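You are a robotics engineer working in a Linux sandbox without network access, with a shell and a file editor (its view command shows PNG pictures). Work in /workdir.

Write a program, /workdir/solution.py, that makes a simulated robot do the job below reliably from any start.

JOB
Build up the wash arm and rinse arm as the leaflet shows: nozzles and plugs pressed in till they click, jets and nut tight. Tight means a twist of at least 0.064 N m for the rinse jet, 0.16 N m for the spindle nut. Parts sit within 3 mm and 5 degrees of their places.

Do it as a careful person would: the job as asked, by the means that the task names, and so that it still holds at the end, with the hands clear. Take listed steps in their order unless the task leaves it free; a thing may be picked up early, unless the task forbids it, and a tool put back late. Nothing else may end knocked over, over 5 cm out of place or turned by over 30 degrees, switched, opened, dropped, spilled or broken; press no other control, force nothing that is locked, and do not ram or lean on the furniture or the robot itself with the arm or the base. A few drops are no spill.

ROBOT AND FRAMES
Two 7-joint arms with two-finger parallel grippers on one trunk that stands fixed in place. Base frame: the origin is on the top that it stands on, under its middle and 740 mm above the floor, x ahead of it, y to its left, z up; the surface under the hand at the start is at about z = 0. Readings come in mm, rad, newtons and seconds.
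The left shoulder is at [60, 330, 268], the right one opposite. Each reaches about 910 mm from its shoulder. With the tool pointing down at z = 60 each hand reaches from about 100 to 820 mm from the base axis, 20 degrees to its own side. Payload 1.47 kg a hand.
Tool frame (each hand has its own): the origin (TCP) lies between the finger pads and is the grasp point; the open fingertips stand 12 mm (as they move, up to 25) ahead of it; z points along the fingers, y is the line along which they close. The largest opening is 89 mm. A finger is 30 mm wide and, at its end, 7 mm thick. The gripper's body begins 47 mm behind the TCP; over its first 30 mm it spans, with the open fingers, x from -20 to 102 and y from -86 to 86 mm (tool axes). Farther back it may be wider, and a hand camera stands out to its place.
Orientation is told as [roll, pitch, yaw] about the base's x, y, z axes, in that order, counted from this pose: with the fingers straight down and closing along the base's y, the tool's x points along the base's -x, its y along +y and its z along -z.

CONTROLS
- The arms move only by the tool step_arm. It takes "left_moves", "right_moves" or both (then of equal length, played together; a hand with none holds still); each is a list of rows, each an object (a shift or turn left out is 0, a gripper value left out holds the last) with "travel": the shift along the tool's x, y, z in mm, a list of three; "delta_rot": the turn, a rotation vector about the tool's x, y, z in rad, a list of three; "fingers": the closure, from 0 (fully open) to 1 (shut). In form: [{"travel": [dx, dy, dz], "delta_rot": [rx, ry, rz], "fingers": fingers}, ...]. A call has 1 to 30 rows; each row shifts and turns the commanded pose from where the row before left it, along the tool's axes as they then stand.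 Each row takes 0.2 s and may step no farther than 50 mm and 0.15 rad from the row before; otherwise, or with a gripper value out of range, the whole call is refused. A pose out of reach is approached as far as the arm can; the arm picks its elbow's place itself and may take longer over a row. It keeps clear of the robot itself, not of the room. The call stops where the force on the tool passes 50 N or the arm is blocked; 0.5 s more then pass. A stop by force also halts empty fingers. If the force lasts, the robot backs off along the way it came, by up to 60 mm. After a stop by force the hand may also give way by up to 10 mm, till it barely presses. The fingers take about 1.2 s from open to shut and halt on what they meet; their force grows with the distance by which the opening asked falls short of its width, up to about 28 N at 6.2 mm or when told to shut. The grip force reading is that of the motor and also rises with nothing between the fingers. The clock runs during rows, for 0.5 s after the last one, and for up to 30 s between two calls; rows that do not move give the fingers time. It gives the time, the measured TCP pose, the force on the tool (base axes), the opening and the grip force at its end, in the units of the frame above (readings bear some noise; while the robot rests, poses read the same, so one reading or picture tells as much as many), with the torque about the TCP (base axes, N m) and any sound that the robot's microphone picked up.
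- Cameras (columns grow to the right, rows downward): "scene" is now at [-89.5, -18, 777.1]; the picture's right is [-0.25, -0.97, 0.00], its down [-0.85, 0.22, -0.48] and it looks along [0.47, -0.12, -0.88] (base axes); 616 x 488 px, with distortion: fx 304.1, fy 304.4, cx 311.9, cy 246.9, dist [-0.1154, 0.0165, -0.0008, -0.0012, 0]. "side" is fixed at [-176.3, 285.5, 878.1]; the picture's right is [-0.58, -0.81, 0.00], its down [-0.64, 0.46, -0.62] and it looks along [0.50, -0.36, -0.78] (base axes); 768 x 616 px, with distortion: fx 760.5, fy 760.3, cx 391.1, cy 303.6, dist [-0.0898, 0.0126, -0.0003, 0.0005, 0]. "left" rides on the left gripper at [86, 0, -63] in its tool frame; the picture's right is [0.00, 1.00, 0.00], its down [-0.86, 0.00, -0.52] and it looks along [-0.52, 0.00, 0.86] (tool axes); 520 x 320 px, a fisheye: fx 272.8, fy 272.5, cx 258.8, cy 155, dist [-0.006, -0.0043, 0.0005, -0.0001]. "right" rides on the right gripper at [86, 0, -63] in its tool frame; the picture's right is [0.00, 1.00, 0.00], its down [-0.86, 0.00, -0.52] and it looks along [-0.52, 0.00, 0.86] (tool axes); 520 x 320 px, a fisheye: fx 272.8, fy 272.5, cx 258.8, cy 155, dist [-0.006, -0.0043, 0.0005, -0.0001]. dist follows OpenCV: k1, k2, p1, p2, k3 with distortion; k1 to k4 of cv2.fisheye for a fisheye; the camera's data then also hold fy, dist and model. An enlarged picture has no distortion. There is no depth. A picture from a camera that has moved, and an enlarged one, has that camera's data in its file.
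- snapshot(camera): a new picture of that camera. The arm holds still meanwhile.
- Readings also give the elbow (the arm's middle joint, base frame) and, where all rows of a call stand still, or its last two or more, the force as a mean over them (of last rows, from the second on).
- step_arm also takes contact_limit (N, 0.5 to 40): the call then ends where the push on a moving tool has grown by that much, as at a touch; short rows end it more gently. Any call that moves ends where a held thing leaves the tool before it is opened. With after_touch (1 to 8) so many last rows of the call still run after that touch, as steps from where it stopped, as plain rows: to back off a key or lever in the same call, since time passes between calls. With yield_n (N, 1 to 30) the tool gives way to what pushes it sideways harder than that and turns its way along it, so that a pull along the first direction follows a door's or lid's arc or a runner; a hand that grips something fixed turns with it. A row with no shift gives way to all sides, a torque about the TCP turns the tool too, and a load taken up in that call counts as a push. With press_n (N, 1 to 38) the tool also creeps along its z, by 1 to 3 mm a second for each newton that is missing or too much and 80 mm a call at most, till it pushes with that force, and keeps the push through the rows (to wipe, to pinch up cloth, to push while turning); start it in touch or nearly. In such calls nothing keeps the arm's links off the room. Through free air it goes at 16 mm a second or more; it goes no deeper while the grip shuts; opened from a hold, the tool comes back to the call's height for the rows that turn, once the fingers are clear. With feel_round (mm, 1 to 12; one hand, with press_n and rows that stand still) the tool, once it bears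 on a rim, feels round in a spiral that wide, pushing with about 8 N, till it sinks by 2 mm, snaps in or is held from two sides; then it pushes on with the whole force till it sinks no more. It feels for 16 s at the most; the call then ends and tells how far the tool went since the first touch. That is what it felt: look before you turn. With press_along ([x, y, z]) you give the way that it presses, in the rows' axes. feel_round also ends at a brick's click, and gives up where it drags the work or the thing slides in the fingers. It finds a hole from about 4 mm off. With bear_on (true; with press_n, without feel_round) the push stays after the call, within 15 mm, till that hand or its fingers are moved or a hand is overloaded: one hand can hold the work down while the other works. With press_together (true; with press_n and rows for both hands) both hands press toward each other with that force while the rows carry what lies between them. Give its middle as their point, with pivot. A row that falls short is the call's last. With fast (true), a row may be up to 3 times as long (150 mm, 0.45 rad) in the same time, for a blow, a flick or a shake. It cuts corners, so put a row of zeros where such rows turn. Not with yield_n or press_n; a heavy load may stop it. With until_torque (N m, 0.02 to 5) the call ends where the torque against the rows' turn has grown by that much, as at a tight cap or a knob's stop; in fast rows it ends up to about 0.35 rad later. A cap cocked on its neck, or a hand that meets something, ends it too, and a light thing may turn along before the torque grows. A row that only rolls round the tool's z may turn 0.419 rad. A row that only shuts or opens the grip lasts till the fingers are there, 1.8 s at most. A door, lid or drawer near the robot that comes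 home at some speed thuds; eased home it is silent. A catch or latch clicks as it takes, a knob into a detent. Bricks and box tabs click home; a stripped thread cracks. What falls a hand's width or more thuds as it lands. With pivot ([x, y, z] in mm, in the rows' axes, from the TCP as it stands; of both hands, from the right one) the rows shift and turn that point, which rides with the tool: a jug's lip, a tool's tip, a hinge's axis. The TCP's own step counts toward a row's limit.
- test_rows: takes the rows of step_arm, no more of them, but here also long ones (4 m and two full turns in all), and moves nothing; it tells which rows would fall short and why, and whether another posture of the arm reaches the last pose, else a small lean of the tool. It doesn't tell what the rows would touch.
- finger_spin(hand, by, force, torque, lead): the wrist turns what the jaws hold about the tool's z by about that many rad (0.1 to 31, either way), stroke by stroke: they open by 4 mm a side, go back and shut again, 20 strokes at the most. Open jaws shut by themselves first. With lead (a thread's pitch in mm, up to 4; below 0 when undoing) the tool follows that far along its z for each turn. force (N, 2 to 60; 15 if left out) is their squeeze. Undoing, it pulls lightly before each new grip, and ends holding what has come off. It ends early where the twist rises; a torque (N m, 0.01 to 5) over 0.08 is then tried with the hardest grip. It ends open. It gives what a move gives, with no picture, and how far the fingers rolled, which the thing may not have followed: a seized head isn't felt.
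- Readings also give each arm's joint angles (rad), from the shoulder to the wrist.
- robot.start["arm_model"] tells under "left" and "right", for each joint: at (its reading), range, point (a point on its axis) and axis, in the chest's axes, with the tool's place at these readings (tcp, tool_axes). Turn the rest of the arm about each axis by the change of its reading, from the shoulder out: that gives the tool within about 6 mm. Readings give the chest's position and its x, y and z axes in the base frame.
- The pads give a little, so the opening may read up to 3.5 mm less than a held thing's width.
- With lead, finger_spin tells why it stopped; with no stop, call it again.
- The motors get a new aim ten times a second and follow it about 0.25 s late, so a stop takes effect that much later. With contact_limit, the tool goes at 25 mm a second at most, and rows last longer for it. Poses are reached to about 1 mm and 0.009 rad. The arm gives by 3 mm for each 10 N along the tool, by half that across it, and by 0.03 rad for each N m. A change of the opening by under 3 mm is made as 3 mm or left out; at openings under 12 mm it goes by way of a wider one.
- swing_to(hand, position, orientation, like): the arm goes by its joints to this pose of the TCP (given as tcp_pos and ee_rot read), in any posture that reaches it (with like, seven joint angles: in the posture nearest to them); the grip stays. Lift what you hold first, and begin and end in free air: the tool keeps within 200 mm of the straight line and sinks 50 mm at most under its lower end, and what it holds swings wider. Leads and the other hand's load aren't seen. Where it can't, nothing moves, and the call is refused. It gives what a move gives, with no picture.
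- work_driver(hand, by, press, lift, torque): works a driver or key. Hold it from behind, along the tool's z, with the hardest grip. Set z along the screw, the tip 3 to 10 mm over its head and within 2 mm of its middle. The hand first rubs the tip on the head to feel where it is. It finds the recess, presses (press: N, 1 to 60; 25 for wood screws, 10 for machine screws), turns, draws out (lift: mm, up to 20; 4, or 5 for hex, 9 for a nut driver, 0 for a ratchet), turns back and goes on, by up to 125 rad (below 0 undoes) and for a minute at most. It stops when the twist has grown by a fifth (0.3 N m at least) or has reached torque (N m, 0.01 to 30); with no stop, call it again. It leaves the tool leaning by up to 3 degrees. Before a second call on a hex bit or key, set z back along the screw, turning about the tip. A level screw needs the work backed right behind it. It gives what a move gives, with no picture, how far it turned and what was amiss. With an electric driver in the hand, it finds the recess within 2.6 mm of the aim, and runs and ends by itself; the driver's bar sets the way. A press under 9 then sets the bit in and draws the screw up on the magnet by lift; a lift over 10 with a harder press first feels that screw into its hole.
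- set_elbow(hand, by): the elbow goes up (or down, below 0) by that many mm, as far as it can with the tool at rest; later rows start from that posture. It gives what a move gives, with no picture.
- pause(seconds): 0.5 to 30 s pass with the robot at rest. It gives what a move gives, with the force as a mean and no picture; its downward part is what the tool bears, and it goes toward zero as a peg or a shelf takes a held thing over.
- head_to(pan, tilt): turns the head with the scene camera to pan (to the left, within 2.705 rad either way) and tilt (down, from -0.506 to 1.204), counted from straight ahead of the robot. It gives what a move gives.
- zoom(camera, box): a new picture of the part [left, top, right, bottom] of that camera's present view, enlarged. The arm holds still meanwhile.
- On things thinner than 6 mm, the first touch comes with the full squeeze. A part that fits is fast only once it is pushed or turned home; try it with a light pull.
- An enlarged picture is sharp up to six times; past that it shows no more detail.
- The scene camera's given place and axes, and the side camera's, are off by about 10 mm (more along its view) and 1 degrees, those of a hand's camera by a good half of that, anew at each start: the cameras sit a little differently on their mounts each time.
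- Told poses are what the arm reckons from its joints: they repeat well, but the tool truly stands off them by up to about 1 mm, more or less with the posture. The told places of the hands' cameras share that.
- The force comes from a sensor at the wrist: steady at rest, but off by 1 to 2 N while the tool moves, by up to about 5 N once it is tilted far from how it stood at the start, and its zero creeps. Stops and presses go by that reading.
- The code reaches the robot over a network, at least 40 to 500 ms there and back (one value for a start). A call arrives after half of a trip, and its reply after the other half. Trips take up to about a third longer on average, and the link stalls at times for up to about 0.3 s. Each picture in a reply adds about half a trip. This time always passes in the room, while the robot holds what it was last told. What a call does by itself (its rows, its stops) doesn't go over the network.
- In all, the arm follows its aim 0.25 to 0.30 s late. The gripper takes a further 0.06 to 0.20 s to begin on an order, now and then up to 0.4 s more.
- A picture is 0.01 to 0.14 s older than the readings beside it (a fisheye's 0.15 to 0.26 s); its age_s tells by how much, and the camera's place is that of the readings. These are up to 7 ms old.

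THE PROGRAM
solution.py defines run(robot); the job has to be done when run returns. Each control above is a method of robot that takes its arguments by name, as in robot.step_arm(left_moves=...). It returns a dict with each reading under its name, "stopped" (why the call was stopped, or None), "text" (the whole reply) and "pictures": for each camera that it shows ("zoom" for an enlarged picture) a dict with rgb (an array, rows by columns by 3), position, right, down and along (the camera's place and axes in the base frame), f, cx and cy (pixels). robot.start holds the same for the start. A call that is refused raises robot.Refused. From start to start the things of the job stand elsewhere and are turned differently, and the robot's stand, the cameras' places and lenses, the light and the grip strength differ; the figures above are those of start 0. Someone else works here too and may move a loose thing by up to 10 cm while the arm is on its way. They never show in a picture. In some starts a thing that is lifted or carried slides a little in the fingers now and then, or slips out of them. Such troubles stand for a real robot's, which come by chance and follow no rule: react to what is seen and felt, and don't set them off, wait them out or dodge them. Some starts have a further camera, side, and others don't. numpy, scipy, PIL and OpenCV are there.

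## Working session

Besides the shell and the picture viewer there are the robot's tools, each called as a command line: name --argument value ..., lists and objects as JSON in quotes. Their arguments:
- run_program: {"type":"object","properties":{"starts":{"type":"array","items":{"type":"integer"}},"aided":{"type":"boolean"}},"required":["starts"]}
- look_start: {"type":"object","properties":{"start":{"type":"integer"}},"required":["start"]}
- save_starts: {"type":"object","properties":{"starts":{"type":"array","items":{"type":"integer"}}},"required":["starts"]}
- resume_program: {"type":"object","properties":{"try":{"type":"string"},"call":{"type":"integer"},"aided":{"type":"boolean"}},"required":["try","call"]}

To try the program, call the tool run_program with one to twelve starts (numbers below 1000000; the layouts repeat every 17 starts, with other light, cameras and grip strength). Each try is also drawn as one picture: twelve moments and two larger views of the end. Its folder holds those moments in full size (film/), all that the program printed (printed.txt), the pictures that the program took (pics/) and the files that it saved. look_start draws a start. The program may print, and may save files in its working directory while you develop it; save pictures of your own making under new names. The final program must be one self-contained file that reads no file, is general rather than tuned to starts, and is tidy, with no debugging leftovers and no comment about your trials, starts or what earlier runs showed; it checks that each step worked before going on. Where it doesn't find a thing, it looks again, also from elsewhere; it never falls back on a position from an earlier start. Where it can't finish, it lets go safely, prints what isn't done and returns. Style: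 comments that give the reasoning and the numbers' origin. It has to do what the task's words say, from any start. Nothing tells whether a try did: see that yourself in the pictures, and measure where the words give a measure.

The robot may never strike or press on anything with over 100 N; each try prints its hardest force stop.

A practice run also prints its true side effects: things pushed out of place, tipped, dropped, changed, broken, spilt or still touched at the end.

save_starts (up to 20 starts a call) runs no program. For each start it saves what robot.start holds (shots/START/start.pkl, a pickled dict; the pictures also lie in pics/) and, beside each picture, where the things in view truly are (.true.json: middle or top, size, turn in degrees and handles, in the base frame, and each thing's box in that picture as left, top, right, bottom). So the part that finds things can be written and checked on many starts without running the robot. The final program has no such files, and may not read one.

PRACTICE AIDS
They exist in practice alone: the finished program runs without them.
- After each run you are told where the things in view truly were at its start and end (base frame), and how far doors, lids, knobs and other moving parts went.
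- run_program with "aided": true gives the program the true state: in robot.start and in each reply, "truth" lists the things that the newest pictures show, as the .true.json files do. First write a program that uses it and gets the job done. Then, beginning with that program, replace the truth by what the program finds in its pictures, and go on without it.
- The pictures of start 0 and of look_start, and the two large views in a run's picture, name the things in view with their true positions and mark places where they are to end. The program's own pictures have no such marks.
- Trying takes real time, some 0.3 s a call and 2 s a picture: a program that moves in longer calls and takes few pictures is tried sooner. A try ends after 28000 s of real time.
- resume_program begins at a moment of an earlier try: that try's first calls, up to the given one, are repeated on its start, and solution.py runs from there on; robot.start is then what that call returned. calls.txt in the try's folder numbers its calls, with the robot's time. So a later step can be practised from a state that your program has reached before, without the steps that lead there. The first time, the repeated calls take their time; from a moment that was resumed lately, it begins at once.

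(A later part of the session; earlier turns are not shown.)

```bash
cd /workdir && ls -la . src dev runs
```

```text
.:
total 48
drwxr-xr-x  8 agent agent  4096 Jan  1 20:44 .
drwxr-xr-x 22 root  root   4096 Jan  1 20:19 ..
drwxr-xr-x  2 agent agent  4096 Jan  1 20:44 dev
drwxr-xr-x  2 agent agent  4096 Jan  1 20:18 pics
drwxr-xr-x 17 agent agent  4096 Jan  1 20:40 runs
drwxr-xr-x 19 agent agent  4096 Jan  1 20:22 shots
-rw-r--r--  1 agent agent 11342 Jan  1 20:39 solution.py
drwxr-xr-x  2 agent agent  4096 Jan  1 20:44 src
drwxr-xr-x  3 agent agent  4096 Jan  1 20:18 start0

dev:
total 56
drwxr-xr-x 2 agent agent 4096 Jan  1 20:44 .
drwxr-xr-x 8 agent agent 4096 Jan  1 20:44 ..
-rw-r--r-- 1 agent agent 1129 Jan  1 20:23 base0.py
-rw-r--r-- 1 agent agent 1646 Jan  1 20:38 cal0.py
-rw-r--r-- 1 agent agent 1183 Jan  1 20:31 cam.py
-rw-r--r-- 1 agent agent 5341 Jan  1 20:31 kin.py
-rw-r--r-- 1 agent agent  791 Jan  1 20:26 mos.py
-rw-r--r-- 1 agent agent  379 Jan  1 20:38 mount0.pkl
-rw-r--r-- 1 agent agent 1622 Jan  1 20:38 rect.py
-rw-r--r-- 1 agent agent 2854 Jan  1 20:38 v0.py
-rw-r--r-- 1 agent agent 5124 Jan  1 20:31 xp.py
-rw-r--r-- 1 agent agent 3057 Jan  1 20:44 xq.py

runs:
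total 68
drwxr-xr-x 17 agent agent 4096 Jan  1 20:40 .
drwxr-xr-x  8 agent agent 4096 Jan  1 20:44 ..
drwxr-xr-x  4 agent agent 4096 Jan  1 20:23 002_start0
drwxr-xr-x  4 agent agent 4096 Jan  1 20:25 003_start0
drwxr-xr-x  4 agent agent 4096 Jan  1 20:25 003_start5
drwxr-xr-x  4 agent agent 4096 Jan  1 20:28 004_start0
drwxr-xr-x  4 agent agent 4096 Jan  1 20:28 004_start1
drwxr-xr-x  4 agent agent 4096 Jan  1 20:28 004_start2
drwxr-xr-x  4 agent agent 4096 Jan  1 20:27 004_start3
drwxr-xr-x  4 agent agent 4096 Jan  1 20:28 004_start4
drwxr-xr-x  4 agent agent 4096 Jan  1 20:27 004_start5
drwxr-xr-x  4 agent agent 4096 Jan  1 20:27 004_start6
drwxr-xr-x  4 agent agent 4096 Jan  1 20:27 004_start7
drwxr-xr-x  4 agent agent 4096 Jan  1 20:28 004_start8
drwxr-xr-x  4 agent agent 4096 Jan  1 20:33 005_start0
drwxr-xr-x  4 agent agent 4096 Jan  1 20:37 006_start0
drwxr-xr-x  4 agent agent 4096 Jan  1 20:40 007_start0

src:
total 40
drwxr-xr-x 2 agent agent  4096 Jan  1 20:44 .
drwxr-xr-x 8 agent agent  4096 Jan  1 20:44 ..
-rw-r--r-- 1 agent agent  4914 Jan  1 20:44 10_geometry.py
-rw-r--r-- 1 agent agent  7471 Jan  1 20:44 20_arm.py
-rw-r--r-- 1 agent agent  1212 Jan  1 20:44 30_bench.py
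-rw-r--r-- 1 agent agent 11380 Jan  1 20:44 40_motion.py
```

```bash
cd /workdir && cat src/10_geometry.py src/20_arm.py src/30_bench.py
```

```text
import cv2
import numpy as np
from scipy import ndimage
from scipy.optimize import least_squares
from scipy.spatial.transform import Rotation

HANDS = ("left", "right")
OTHER = {"left": "right", "right": "left"}
UP = np.array([0.0, 0.0, 1.0])
TOOL_DOWN = np.diag([-1.0, 1.0, -1.0])


class Trouble(Exception):
    """A step didn't work out; it may be tried again after a fresh look."""


class NoWay(Trouble):
    """No posture or path was found; nothing has moved."""


# ---------------------------------------------------------------- geometry

def norm(v):
    return np.linalg.norm(v, axis=-1)


def unit(v):
    v = np.asarray(v, float)
    return v / np.maximum(norm(v), 1e-12)[..., None]


def level(v):
    return np.array([v[0], v[1], 0.0])


def wrap(angle, period=2 * np.pi):
    return (angle + period / 2) % period - period / 2


def heading(v):
    return np.arctan2(v[1], v[0])


def toward(angle):
    return np.array([np.cos(angle), np.sin(angle), 0.0])


def angle_between(a, b):
    return np.arccos(np.clip(unit(a) @ unit(b), -1, 1))


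def turn(vector):
    return cv2.Rodrigues(np.array(vector, float))[0]


def turn_of(matrix):
    return Rotation.from_matrix(matrix).as_rotvec()


def shortest_turn(a, b):
    """The least rotation that takes direction a to direction b."""
    axis = np.cross(unit(a), unit(b))
    if norm(axis) < 1e-9:
        axis = np.cross(a, np.eye(3)[np.argmin(np.abs(a))])
    return turn(unit(axis) * angle_between(a, b))


def about_z(a):
    c, s = np.cos(a), np.sin(a)
    m = np.zeros(np.shape(a) + (3, 3))
    m[..., 0, 0], m[..., 0, 1], m[..., 1, 0], m[..., 1, 1], m[..., 2, 2] = c, -s, s, c, 1
    return m


def about_y(a):
    c, s = np.cos(a), np.sin(a)
    m = np.zeros(np.shape(a) + (3, 3))
    m[..., 0, 0], m[..., 0, 2], m[..., 2, 0], m[..., 2, 2], m[..., 1, 1] = c, s, -s, c, 1
    return m


def aim(yaw, pitch=0.0, roll=0.0):
    """Tool axes, from degrees. At 0 the fingers point down and the camera looks forward;
    a pitch above 0 swings the fingers forward and the camera down, one below 0 lifts the camera."""
    yaw, pitch, roll = np.radians([yaw, pitch, roll])
    return about_z(yaw) @ about_y(-pitch) @ turn([roll, 0, 0]) @ TOOL_DOWN


class Pose:
    """A place p and axes R (as columns). Calling it takes points from its frame to the outer one."""

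    def __init__(self, p, R=None):
        self.p = np.array(p, float)
        self.R = np.eye(3) if R is None else np.array(R, float)

    def __call__(self, points):
        return np.asarray(points, float) @ self.R.T + self.p

    def __mul__(self, other):
        return Pose(self(other.p), self.R @ other.R)

    def __add__(self, shift):
        return Pose(self.p + shift, self.R)

    def local(self, points):
        return (np.asarray(points, float) - self.p) @ self.R

    def inverse(self):
        return Pose(-self.R.T @ self.p, self.R.T)

    def turned(self, rotation, pivot):
        return Pose(pivot + rotation @ (self.p - pivot), rotation @ self.R)

    x = property(lambda self: self.R[:, 0])
    y = property(lambda self: self.R[:, 1])
    z = property(lambda self: self.R[:, 2])


class Solid:
    """A box, or a cylinder along z, between the corners low and high in the frame of a pose."""

    def __init__(self, low, high, pose=None, cylinder=False):
        low, high = np.array(low, float), np.array(high, float)
        self.pose = (pose or Pose([0, 0, 0])) * Pose((low + high) / 2)
        self.half, self.cylinder = np.abs(high - low) / 2, cylinder

    def moved(self, pose):
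        return Solid(-self.half, self.half, pose * self.pose, self.cylinder)

    def distance(self, points):
        """Signed distance of points from the surface."""
        c = np.abs(self.pose.local(points))
        if self.cylinder:
            d = [np.hypot(c[..., 0], c[..., 1]) - self.half[0], c[..., 2] - self.half[2]]
        else:
            d = [c[..., i] - self.half[i] for i in range(3)]
        return np.sqrt(sum(np.maximum(e, 0) ** 2 for e in d)) + np.minimum(np.maximum.reduce(d), 0)

    def skin(self, spacing):
        """Points all over the surface."""
        grid = np.stack(np.meshgrid(*[np.linspace(-1, 1, 2 + int(2 * h / spacing)) for h in self.half]), -1).reshape(-1, 3)
        grid = grid[np.abs(grid).max(1) > 0.999]
        if self.cylinder:
            grid[:, :2] = unit(grid[:, :2]) * np.abs(grid[:, :2]).max(1, keepdims=True)
        return self.pose(grid * self.half)


def cylinder(radius, low, high, pose=None):
    return Solid([-radius, -radius, low], [radius, radius, high], pose, True)


def gap(points, solids, far=60.0):
    """The least distance between points and solids, or `far` where it is more."""
    points = points.reshape(-1, 3)
    middle = (points.min(0) + points.max(0)) / 2
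    size = norm(points - middle).max()
    return min([far] + [s.distance(points).min() for s in solids if s.distance(middle) < size + far])


# ---------------------------------------------------------------- the arms' build

# Offsets from joint to joint, and on to the TCP, with all joints at 0: start["arm_model"] folded back
# to that posture. The joints turn about z and y by turns; the left arm mirrors the right one.
SHOULDER = {"left": np.array([60.0, 330.0, 268.0]), "right": np.array([60.0, -330.0, 268.0])}
MIRROR = {"left": -1.0, "right": 1.0}
LINK = np.array([[0, 0, 0], [0, 0, 293], [52.5, 0, 0], [-77.5, 0, 342.5], [0, 0, 0], [-76, 0, 97], [0, 0, 149.8]])
JOINT_LOW = np.array([-3.054, -2.024, -3.054, -0.052, -3.054, -1.658, -3.054])
JOINT_HIGH = np.array([3.054, 2.059, 3.054, 3.159, 3.054, 3.106, 3.054])
HALF_TURN = np.diag([-1.0, -1.0, 1.0])

# Balls that cover the links as the head camera shows them: link, centre from that link's joint, radius.
ARM_BALLS = np.array([
    [0, 0, 0, -240, 62], [0, 0, 0, -180, 55], [0, 0, 0, -120, 52], [0, 0, 0, -60, 52], [0, 0, -35, 0, 54],
    [0, 0, 20, 0, 52], [1, 0, 85, 0, 52], [1, 0, 95, 60, 46], [1, 0, 80, 120, 48], [1, 0, 15, 135, 50],
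    [1, 0, 0, 190, 48], [2, 0, 0, -55, 48], [2, 35, 5, -15, 54], [2, 52, -30, 0, 48], [3, 0, -80, 0, 56],
    [3, -40, -82, 40, 48], [3, -75, -65, 80, 46], [3, -77, -5, 80, 48], [3, -77, 0, 135, 46], [3, -77, 0, 185, 46],
    [4, 0, -5, -115, 46], [4, 0, -55, -85, 36], [4, 0, -65, -40, 34], [4, 0, -55, 0, 42], [5, 0, 0, 0, 46],
    [5, -40, 0, 0, 46], [5, -76, 0, -20, 46], [5, -76, 0, 25, 44], [5, -76, 0, 70, 42]])

FULL_OPENING = 88.7
FINGER_HALF = 15.5      # half a finger's width
CAMERA_AT = np.array([86.0, 0.0, -63.0])
CAMERA_AXES = np.array([[0, -0.856, -0.517], [1, 0, 0], [0, -0.517, 0.856]])


def tip_depth(opening):
    """How far the fingertips stand ahead of the TCP, measured by touching the table."""
    return float(np.interp(opening, [30, 40, 55, 70, 80, 88.7], [25.0, 24.2, 22.1, 19.0, 15.9, 12.2]))


def finger_solids(opening):
    """Pad, back plate and knuckle of each finger in the tool frame, as the other hand's camera shows them."""
    tip, y = tip_depth(opening), opening / 2
    return [Solid([-wide, side * (y + inner), tip - back], [wide, side * (y + outer), tip - front])
            for side in (1, -1)
            for wide, inner, outer, front, back in ((FINGER_HALF, 0, 7, 0, 42), (11, 7, 12, 5, 42), (15, 0, 26, 40, 75),
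                                                    (8, 26, 43, 48, 100))]


# The gripper's body, the box on its back, the camera and its bracket.
BODY_SOLIDS = [Solid([-22, -50, -80], [30, 50, -47]), Solid([-30, -50, -115], [34, 50, -80]), cylinder(44, -160, -115),
               Solid([-58, -22, -122], [-30, 22, -79]), Solid([72, -15, -100], [111, 15, -63]),
               Solid([30, -8, -128], [84, 8, -86])]
BODY_SKIN = np.concatenate([s.skin(8) for s in BODY_SOLIDS])


def hand_solids(opening):
    return finger_solids(opening) + BODY_SOLIDS


def hand_skin(opening):
    fingers = finger_solids(opening)
    return np.concatenate([s.skin(4 if i % 4 < 2 else 7) for i, s in enumerate(fingers)] + [BODY_SKIN])


def hand_balls(opening):
    """A coarse cover of the hand (x, y, z, radius in the tool frame) for moves through free air."""
    tip, y = tip_depth(opening), opening / 2
    balls = [[0, 0, -125, 48], [-42, 0, -100, 30], [92, 0, -81, 27], [55, 0, -107, 22]]
    for side in (1, -1):
        balls += [[3, side * 20, -75, 40], [0, side * (y + 4), tip - 12, 20], [0, side * (y + 10), tip - 42, 24],
                  [0, side * (y + 26), tip - 72, 28]]
    return np.array(balls, float)


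def chain(hand, q):
    """The axes of the seven links, and the places of the seven joints and the TCP, for postures q[..., 7]."""
    q = np.asarray(q, float)
    axes, places = [], [np.broadcast_to(SHOULDER[hand], q.shape[:-1] + (3,))]
    for i in range(7):
        step = about_y(q[..., i]) if i % 2 else about_z(MIRROR[hand] * q[..., i])
        axes.append(axes[-1] @ step if i else step)
        places.append(places[-1] + axes[-1] @ LINK[i])
    return np.stack(axes, -3), np.stack(places, -2)


def tool_pose(hand, q):
    axes, places = chain(hand, q)
    return Pose(places[7], axes[6] @ HALF_TURN)


def jacobian(hand, q):
    axes, places = chain(hand, q)
    a = np.stack([axes[..., i, :, 1] if i % 2 else MIRROR[hand] * axes[..., i, :, 2] for i in range(7)], -2)
    shift = np.cross(a, places[..., 7:, :] - places[..., :7, :]) / 1000
    return np.swapaxes(np.concatenate([shift, a], -1), -1, -2)


def joint_room(q):
    return np.minimum(q - JOINT_LOW, JOINT_HIGH - q).min(-1)


def postures(hand, pose, count=200):
    """The postures that reach a tool pose. With the last joint stepped through its range the wrist's place
    is known; its distance from the shoulder gives the elbow's angle, and the other joints follow."""
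    m = MIRROR[hand]
    q7 = np.linspace(JOINT_LOW[6], JOINT_HIGH[6], count)
    R6 = pose.R @ HALF_TURN @ about_z(-m * q7)
    wrist = pose.p - R6 @ (LINK[5] + LINK[6]) - SHOULDER[hand]
    upper, fore = LINK[1] + LINK[2], LINK[3]
    a, b = norm(upper), norm(fore)
    found = []
    with np.errstate(invalid="ignore", divide="ignore"):
        q4 = (np.arctan2(upper[0], upper[2]) - np.arctan2(fore[0], fore[2])
              + np.arccos((norm(wrist) ** 2 - a * a - b * b) / (2 * a * b)))
        e = about_y(-q4) @ upper + fore
        g = np.einsum("nji,nj->ni", R6, wrist)
        first = np.arcsin(-g[:, 1] / e[:, 0])
        for q5 in (first, wrap(np.pi - first)):
            q6 = wrap(np.arctan2(e[:, 0] * np.cos(q5), e[:, 2]) - np.arctan2(g[:, 0], g[:, 2]))
            R3 = R6 @ about_y(-q6) @ about_z(-q5) @ about_y(-q4)
            for s in (1, -1):
                q1 = np.arctan2(s * R3[:, 1, 2], s * R3[:, 0, 2])
                q3 = np.arctan2(s * R3[:, 2, 1], -s * R3[:, 2, 0])
                q2 = s * np.arccos(R3[:, 2, 2].clip(-1, 1))
                found.append(np.stack([m * q1, q2, m * q3, q4, m * q5, q6, q7], 1))
        q = np.concatenate(found)
        return q[joint_room(q) > 0.12]


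def follow(hand, q, goal):
    """The postures that step_arm goes through on a straight move: it takes the least joint motion.
    None where the move would run into a joint's end or out of reach."""
    start = tool_pose(hand, q)
    shift, twist = goal.p - start.p, turn_of(goal.R @ start.R.T)
    steps = 1 + int(max(norm(shift) / 15, norm(twist) / 0.06))
    path = [np.array(q, float)]
    for share in np.r_[np.arange(1, steps + 1) / steps, 1]:
        now, J = tool_pose(hand, path[-1]), jacobian(hand, path[-1])
        error = np.r_[(start.p + share * shift - now.p) / 1000, turn_of(turn(share * twist) @ start.R @ now.R.T)]
        path.append(path[-1] + J.T @ np.linalg.solve(J @ J.T + 1e-5 * np.eye(6), error))
    path = np.array(path)
    smooth = np.abs(np.diff(path, axis=0)).max() < 0.25 and norm(tool_pose(hand, path[-1]).p - goal.p) < 1
    return path if smooth and joint_room(path).min() > min(0.06, joint_room(path[0]) - 0.005) else None


def arm_balls(hand, q, tool_balls):
    """Centres [..., n, 3] and radii [n] of the balls that cover an arm and what is fixed to its tool."""
    axes, places = chain(hand, q)
    link = ARM_BALLS[:, 0]
    arm = places[..., link, :] + (axes[..., link, :, :] @ (ARM_BALLS[:, 1:4] * [1, MIRROR[hand], 1])[..., None])[..., 0]
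    tool = places[..., 7:, :] + tool_balls[:, :3] @ np.swapaxes(axes[..., 6, :, :] @ HALF_TURN, -1, -2)
    return np.concatenate([arm, tool], -2), np.r_[ARM_BALLS[:, 4], tool_balls[:, 3]]


# ---------------------------------------------------------------- the bench

MAT_TOP, RACK_TOP = 8.0, 20.0
CLUTTER_TOP = 44.0      # no loose part stands higher than this

# What is fixed, in the frame of the mat (origin on the table under its middle), measured in calibrated pictures.
MAT = Solid([-170, -340, -10], [170, 340, MAT_TOP])
RACKS = {"left": Solid([-80, 176, MAT_TOP], [70, 320, RACK_TOP]), "right": Solid([-80, -322, MAT_TOP], [15, -230, RACK_TOP])}
RESTS = [Solid([x - 31, y - 5, MAT_TOP], [x + 31, y + 5, 16]) for x, y in ((-130, 20), (-130, -180), (122, 218), (122, -18))]
TABLE = Solid([-900, -1500, -100], [900, 900, 0])
SURROUNDINGS = [
    Solid([-1500, 600, -100], [900, 900, 2000]),                                    # the wall on the left
    Solid([420, -1500, -100], [900, 900, 2000]),                                    # the wall ahead
    Solid([0, -225, -5], [200, 225, 315], Pose([188, 0, 0], about_y(0.52))),        # the leaflet on its stand
    Solid([-400, -1500, 0], [300, -630, 400])]                                      # the next work place
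MAST = [Solid([-120, -52, 0], [75, 52, 170]), Solid([-220, -55, 0], [30, 55, 760]), Solid([-260, -110, 700], [-20, 110, 950])]
```

```bash
cd /workdir && cat src/40_motion.py dev/xq.py
```

```text
# ---------------------------------------------------------------- planning

NO_BALLS = np.zeros((0, 4))
FIRST_MOVING, FIRST_WRIST, FIRST_TOOL = 4, 20, len(ARM_BALLS)     # places in the list of an arm's balls
JOINT_WEIGHT = np.array([1.0, 1.2, 0.8, 1.0, 0.6, 0.6, 0.3])
EASY_POSTURE = np.array([0.3, -0.1, 0.0, 2.0, 0.0, 1.3, 0.0])       # elbow up, hand down in front


class Space:
    """The room that one arm has while the other stands still.

    `solids` are kept clear of by the whole arm. Near the work the hand itself is left out of that
    (`close`), as its true shape is checked against the parts there."""

    def __init__(self, hand, tool_balls, solids, other_balls):
        self.hand, self.tool_balls, self.solids = hand, tool_balls, solids
        self.other, self.other_radii = other_balls

    def clearance(self, q, close=False):
        """The least distance to anything, less the margin that each kind of thing is given."""
        centres, radii = arm_balls(self.hand, q, self.tool_balls)
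        moving = slice(FIRST_MOVING, FIRST_TOOL if close else None)
        c, r = centres[..., moving, :], radii[moving]
        least = (c[..., 2] - r).min(-1) - CLUTTER_TOP - 6
        for solid in self.solids:
            least = np.minimum(least, (solid.distance(c) - r).min(-1) - 15)
        least = np.minimum(least, self.between(c, r, self.other, self.other_radii) - 15)
        if close:       # the hand may come near the other hand, but not near the other arm
            least = np.minimum(least, self.between(centres[..., FIRST_TOOL:, :], radii[FIRST_TOOL:],
                                                   self.other[:FIRST_TOOL], self.other_radii[:FIRST_TOOL]) - 12)
        own = self.between(centres[..., FIRST_WRIST:, :], radii[FIRST_WRIST:], centres[..., :11, :], radii[:11])
        folded = self.between(centres[..., FIRST_TOOL:, :], radii[FIRST_TOOL:], centres[..., 11:21, :], radii[11:21])
        return np.minimum(least, np.minimum(own, folded) - 10)

    @staticmethod
    def between(a, a_radii, b, b_radii):
        squares = (a * a).sum(-1)[..., :, None] + (b * b).sum(-1)[..., None, :] - 2 * a @ np.swapaxes(b, -1, -2)
        return (np.sqrt(np.maximum(squares, 0)) - a_radii[:, None] - b_radii).min((-1, -2))

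    def ranked(self, pose, near, close=True):
        """The free postures for a tool pose with their costs, the best first."""
        q = postures(self.hand, pose)
        q = q[(np.abs(q[:, 0]) < 2.6) & (np.abs(q[:, 2]) < 2.4) & (q[:, 3] > 0.55)]
        if len(q):
            room = self.clearance(q, close)
            q, room = q[room > 0], room[room > 0]
        if not len(q):
            return q, np.zeros(0)
        agility = np.linalg.svd(jacobian(self.hand, q), compute_uv=False)[:, -1]
        cost = (0.5 * norm((q - near) * JOINT_WEIGHT) + 0.5 * norm(((q - EASY_POSTURE) * JOINT_WEIGHT)[:, :6])
                + np.maximum(25 - room, 0) / 15 + 4 * np.maximum(0.45 - joint_room(q), 0) + 25 * np.maximum(0.09 - agility, 0))
        order = np.argsort(cost)
        return q[order], cost[order]

    def line(self, q, poses, close=True):
        """The posture after straight moves through the poses, or None where the arm can't make them."""
        floor = min(0.0, float(self.clearance(q, close)) - 1) - 4
        for pose in poses:
            path = follow(self.hand, q, pose)
            if path is None or self.clearance(path, close).min() < floor:
                return None
            q = path[-1]
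        return q

    def entry(self, poses, near, tries=6):
        """A posture in free air at poses[0] from which straight moves lead through the rest, and its cost."""
        q, cost = self.ranked(poses[-1], near)
        tried = []
        for candidate, price in zip(q, cost):
            if any(np.abs(candidate - t).max() < 0.2 for t in tried):
                continue
            start = self.line(candidate, poses[-2::-1])
            if start is not None and self.clearance(start) > 0:
                return start, price
            tried.append(candidate)
            if len(tried) == tries:
                break
        return None, np.inf

    def free(self, a, b, floor):
        steps = 2 + int(np.abs((b - a) * JOINT_WEIGHT).sum() / 0.035)
        return self.clearance(np.linspace(a, b, steps)).min() >= floor

    def path(self, start, goal, rng):
        """Postures to swing through, each leg straight in the joints (two trees grown at random till they meet)."""
        floor = min(0.0, float(self.clearance(start)) - 2)
        if self.free(start, goal, floor):
            return [goal]
        trees = [([start], [-1]), ([goal], [-1])]
        for count in range(1500):
            grown, met = trees[count % 2], trees[1 - count % 2]
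            spread = 0.25 + min(count, 300) / 300
            wish = np.clip(start + rng.random() * (goal - start) + rng.normal(size=7) * spread, JOINT_LOW + 0.15, JOINT_HIGH - 0.15)
            i = int(norm((np.array(grown[0]) - wish) * JOINT_WEIGHT).argmin())
            step = wish - grown[0][i]
            new = grown[0][i] + step * min(1, rng.uniform(0.15, 0.8) / norm(step * JOINT_WEIGHT))
            if self.clearance(new) < max(floor, -3) or not self.free(grown[0][i], new, floor):
                continue
            grown[0].append(new)
            grown[1].append(i)
            j = int(norm((np.array(met[0]) - new) * JOINT_WEIGHT).argmin())
            if self.free(new, met[0][j], floor):
                legs = self.branch(grown, len(grown[0]) - 1)[::-1] + self.branch(met, j)
                return self.shortened(legs[::-1] if count % 2 else legs, floor)
        return None

    @staticmethod
    def branch(tree, i):
        nodes = []
        while i >= 0:
            nodes.append(tree[0][i])
            i = tree[1][i]
        return nodes

    def shortened(self, legs, floor):
        kept, i = [], 0
        while i < len(legs) - 1:
            i = next(j for j in range(len(legs) - 1, i, -1) if j == i + 1 or self.free(legs[i], legs[j], floor))
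            kept.append(legs[i])
        return kept


# ---------------------------------------------------------------- the robot

class Rig:
    """The robot's controls in the base frame, with every move checked against the room first."""

    def __init__(self, robot):
        self.robot, self.state = robot, robot.start
        self.solids = list(MAST)                            # what the arms keep clear of
        self.load = {hand: NO_BALLS for hand in HANDS}      # balls round what a hand carries, in its tool frame
        self.rng = np.random.default_rng(0)
        self.heard = ""

    def call(self, control, **arguments):
        reply = getattr(self.robot, control)(**arguments)
        if "left_tcp_pos" in reply:
            self.state = reply
        self.heard += reply["text"].lower()
        return reply

    def pose(self, hand):
        return Pose(self.state[hand + "_tcp_pos"], Rotation.from_euler("xyz", self.state[hand + "_ee_rot"]).as_matrix() @ TOOL_DOWN)

    def joints(self, hand):
        return np.array(self.state[hand + "_joint angles"], float)

    def opening(self, hand):
        return self.state[hand + "_gripper_width"]

    def force(self, hand):
        return np.array(self.state[hand + "_contact_force"], float)

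    def tool_balls(self, hand, opening=None):
        return np.concatenate([hand_balls(self.opening(hand) if opening is None else opening), self.load[hand]])

    def space(self, hand, opening=None, other_at=None):
        other = OTHER[hand]
        balls = arm_balls(other, self.joints(other) if other_at is None else other_at, self.tool_balls(other))
        return Space(hand, self.tool_balls(hand, opening), self.solids, balls)

    def rows(self, hand, goal, step=45.0, twist_step=0.14):
        now = self.pose(hand)
        twist = turn_of(now.R.T @ goal.R)
        count = 1 + int(max(norm(goal.p - now.p) / step, norm(twist) / twist_step))
        return [{"travel": (turn(twist * k / count).T @ now.R.T @ (goal.p - now.p) / count).tolist(),
                 "delta_rot": (twist / count).tolist()} for k in range(count)]

    def play(self, hand, rows, **options):
        for first in range(0, len(rows), 30):
            reply = self.call("step_arm", **{hand + "_moves": rows[first:first + 30]}, **options)
            if reply["stopped"]:
                break
        return reply["stopped"]

    def move(self, hand, goal, step=45.0, twist_step=0.14, **options):
        """A straight move. Gives the reason where it was stopped."""
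        if self.space(hand).line(self.joints(hand), [goal]) is None:
            raise NoWay(f"the {hand} arm has no room for a straight move")
        return self.play(hand, self.rows(hand, goal, step, twist_step), **options)

    def shift(self, hand, by, step=45.0, **options):
        return self.move(hand, self.pose(hand) + np.array(by, float), step, **options)

    def settle(self, hand, goal, within=0.25):
        """Friction leaves the tool up to a millimetre off its aim; the readings show that, so it is taken out."""
        for _ in range(3):
            now = self.pose(hand)
            if norm(goal.p - now.p) < within and norm(turn_of(now.R.T @ goal.R)) < 0.004:
                break
            self.play(hand, self.rows(hand, goal) + [{"travel": [0, 0, 0]}])

    def rest(self, hand, rows=2, **options):
        return self.play(hand, [{"travel": [0, 0, 0]}] * rows, **options)

    def fingers(self, hand, opening):
        self.play(hand, [{"fingers": float(np.clip(1 - opening / FULL_OPENING, 0, 1))}])
        return self.opening(hand)

    def swing(self, hand, goal):
        """Goes through free air to a posture."""
        for _ in range(3):
            legs = self.space(hand).path(self.joints(hand), goal, self.rng)
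            if legs is None:
                break
            try:
                for leg in legs:
                    self.swing_leg(hand, leg)
                return
            except self.robot.Refused:
                continue
        raise NoWay(f"the {hand} arm finds no path")

    def swing_leg(self, hand, goal):
        """swing_to goes straight in the joints only while the tool stays near its own straight line
        (200 mm aside, 50 mm under), so a leg that strays farther is halved."""
        start = self.joints(hand)
        if np.abs(goal - start).max() < 0.01:
            return
        track = chain(hand, np.linspace(start, goal, 12))[1][:, 7]
        strays = norm(track - np.linspace(track[0], track[-1], 12)).max() > 160
        if strays or track[:, 2].min() < min(track[0, 2], track[-1, 2]) - 35:
            self.swing_leg(hand, (start + goal) / 2)
            return self.swing_leg(hand, goal)
        pose = tool_pose(hand, goal)
        reply = self.call("swing_to", hand=hand, position=pose.p.tolist(), like=goal.tolist(),
                          orientation=Rotation.from_matrix(pose.R @ TOOL_DOWN).as_euler("xyz").tolist())
        if reply["stopped"]:
            raise Trouble(f"the {hand} arm met something on its way")

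    def enter(self, hand, poses):
        """Goes to poses[0], in a posture from which straight moves lead through the other poses."""
        start, _ = self.space(hand).entry(poses, self.joints(hand))
        if start is None:
            raise NoWay(f"the {hand} arm has no posture for this")
        self.swing(hand, start)


# ---- experiment helpers
import pickle, time
np.set_printoptions(precision=2,suppress=True,linewidth=160)
class XRig(Rig):
    def __init__(s,robot,bench):
        super().__init__(robot); s.log=[]; s.bench=Pose([*bench,0]); s.solids+=[o.moved(s.bench) for o in SURROUNDINGS]
        s.intr={c:robot.start['pictures'][c] for c in robot.start.get('pictures',{})}; s.truth=robot.start.get('truth',[])
    def call(s,control,**a):
        t0=s.state['time_s']; q0={h:s.joints(h) for h in HANDS}
        try: r=super().call(control,**a)
        except s.robot.Refused as e: print('   REFUSED',control,e); raise
        if control=='swing_to' and 0: h=a['hand']; print('swing dq %.2f dt %.1f'%(np.abs(s.joints(h)-q0[h]).max(),s.state['time_s']-t0), np.abs(s.joints(h)-a['like']).max())
        if r.get('stopped'): print('   STOP',r['stopped'][:100])
        known=('time_s','left_','right_','chest','head pan','hardest press','stops so far','left joints','right joints','taken','stopped in')
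        for l in r['text'].split('\n'):
            if not l.startswith(known) and 'times; it has' not in l: print('   >>',l)
        if r.get('truth') and r.get('pictures'): s.truth=r['truth']
        return r
    def show(s,h,tag=''):
        L=s.state; print(tag,h[0],'t',L['time_s'],'p',L[h+'_tcp_pos'],'r',L[h+'_ee_rot'],'F',L[h+'_contact_force'],'T',L[h+'_torque'],'w',s.opening(h),L[h+'_gripper_force'])
    def look(s,c,P,rad,tag=''):
        if c not in s.intr: s.intr[c]=s.robot.snapshot(camera=c)['pictures'][c]
        p=s.intr[c]
        if c in HANDS: T=s.pose(c)*Pose(CAMERA_AT,CAMERA_AXES)
        else: T=Pose(p['position'],np.stack([p['right'],p['down'],p['along']],1))
        v=T.local(P)[None]
        K=np.array([[p['f'],0,p['cx']],[0,p['fy'],p['cy']],[0,0,1]])
        if p['model']=='fisheye': uv=cv2.fisheye.projectPoints(v[None],np.zeros(3),np.zeros(3),K,np.array(p['dist']))[0].ravel()
        else: uv=cv2.projectPoints(v,np.zeros(3),np.zeros(3),K,np.array(p['dist']))[0].ravel()
        a=rad/np.linalg.norm(v)*p['f']; H,W=p['rgb'].shape[:2]
        r=s.call('zoom',camera=c,box=[max(0,int(uv[0]-a)),max(0,int(uv[1]-a)),min(W,int(uv[0]+a)),min(H,int(uv[1]+a))])
        s.log.append(dict(tag=tag,cam=c,pic=r['pictures']['zoom'],poses={h:(s.pose(h).p,s.pose(h).R) for h in HANDS},w={h:s.opening(h) for h in HANDS}))
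    def save(s): pickle.dump(s.log,open('log.pkl','wb'))
    def tell(s,*names):
        print('   truth:','; '.join(f"{t['name']} {t['centre']} y{t['yaw']} t{t['tilt']}" for t in s.truth if any(n in t['name'] for n in names)))
    def at(s,name,k=0): return np.array([t for t in s.truth if t['name']==name][k]['centre'],float)
    def goto(s,h,cands,up=90):
        "cheapest of candidate poses; hover `up` above"
        sp=s.space(h); best=min(((sp.entry([T+UP*up,T],s.joints(h)),T) for T in cands),key=lambda x:x[0][1])
        if best[0][0] is None: raise NoWay('none')
        s.swing(h,best[0][0]); return best[1]
PARK={'left':np.array([0.5,-0.5,0.0,1.6,0,1.6,-2.2]),'right':np.array([0.3,-0.6,0.0,1.7,0,1.6,-2.2])}
```

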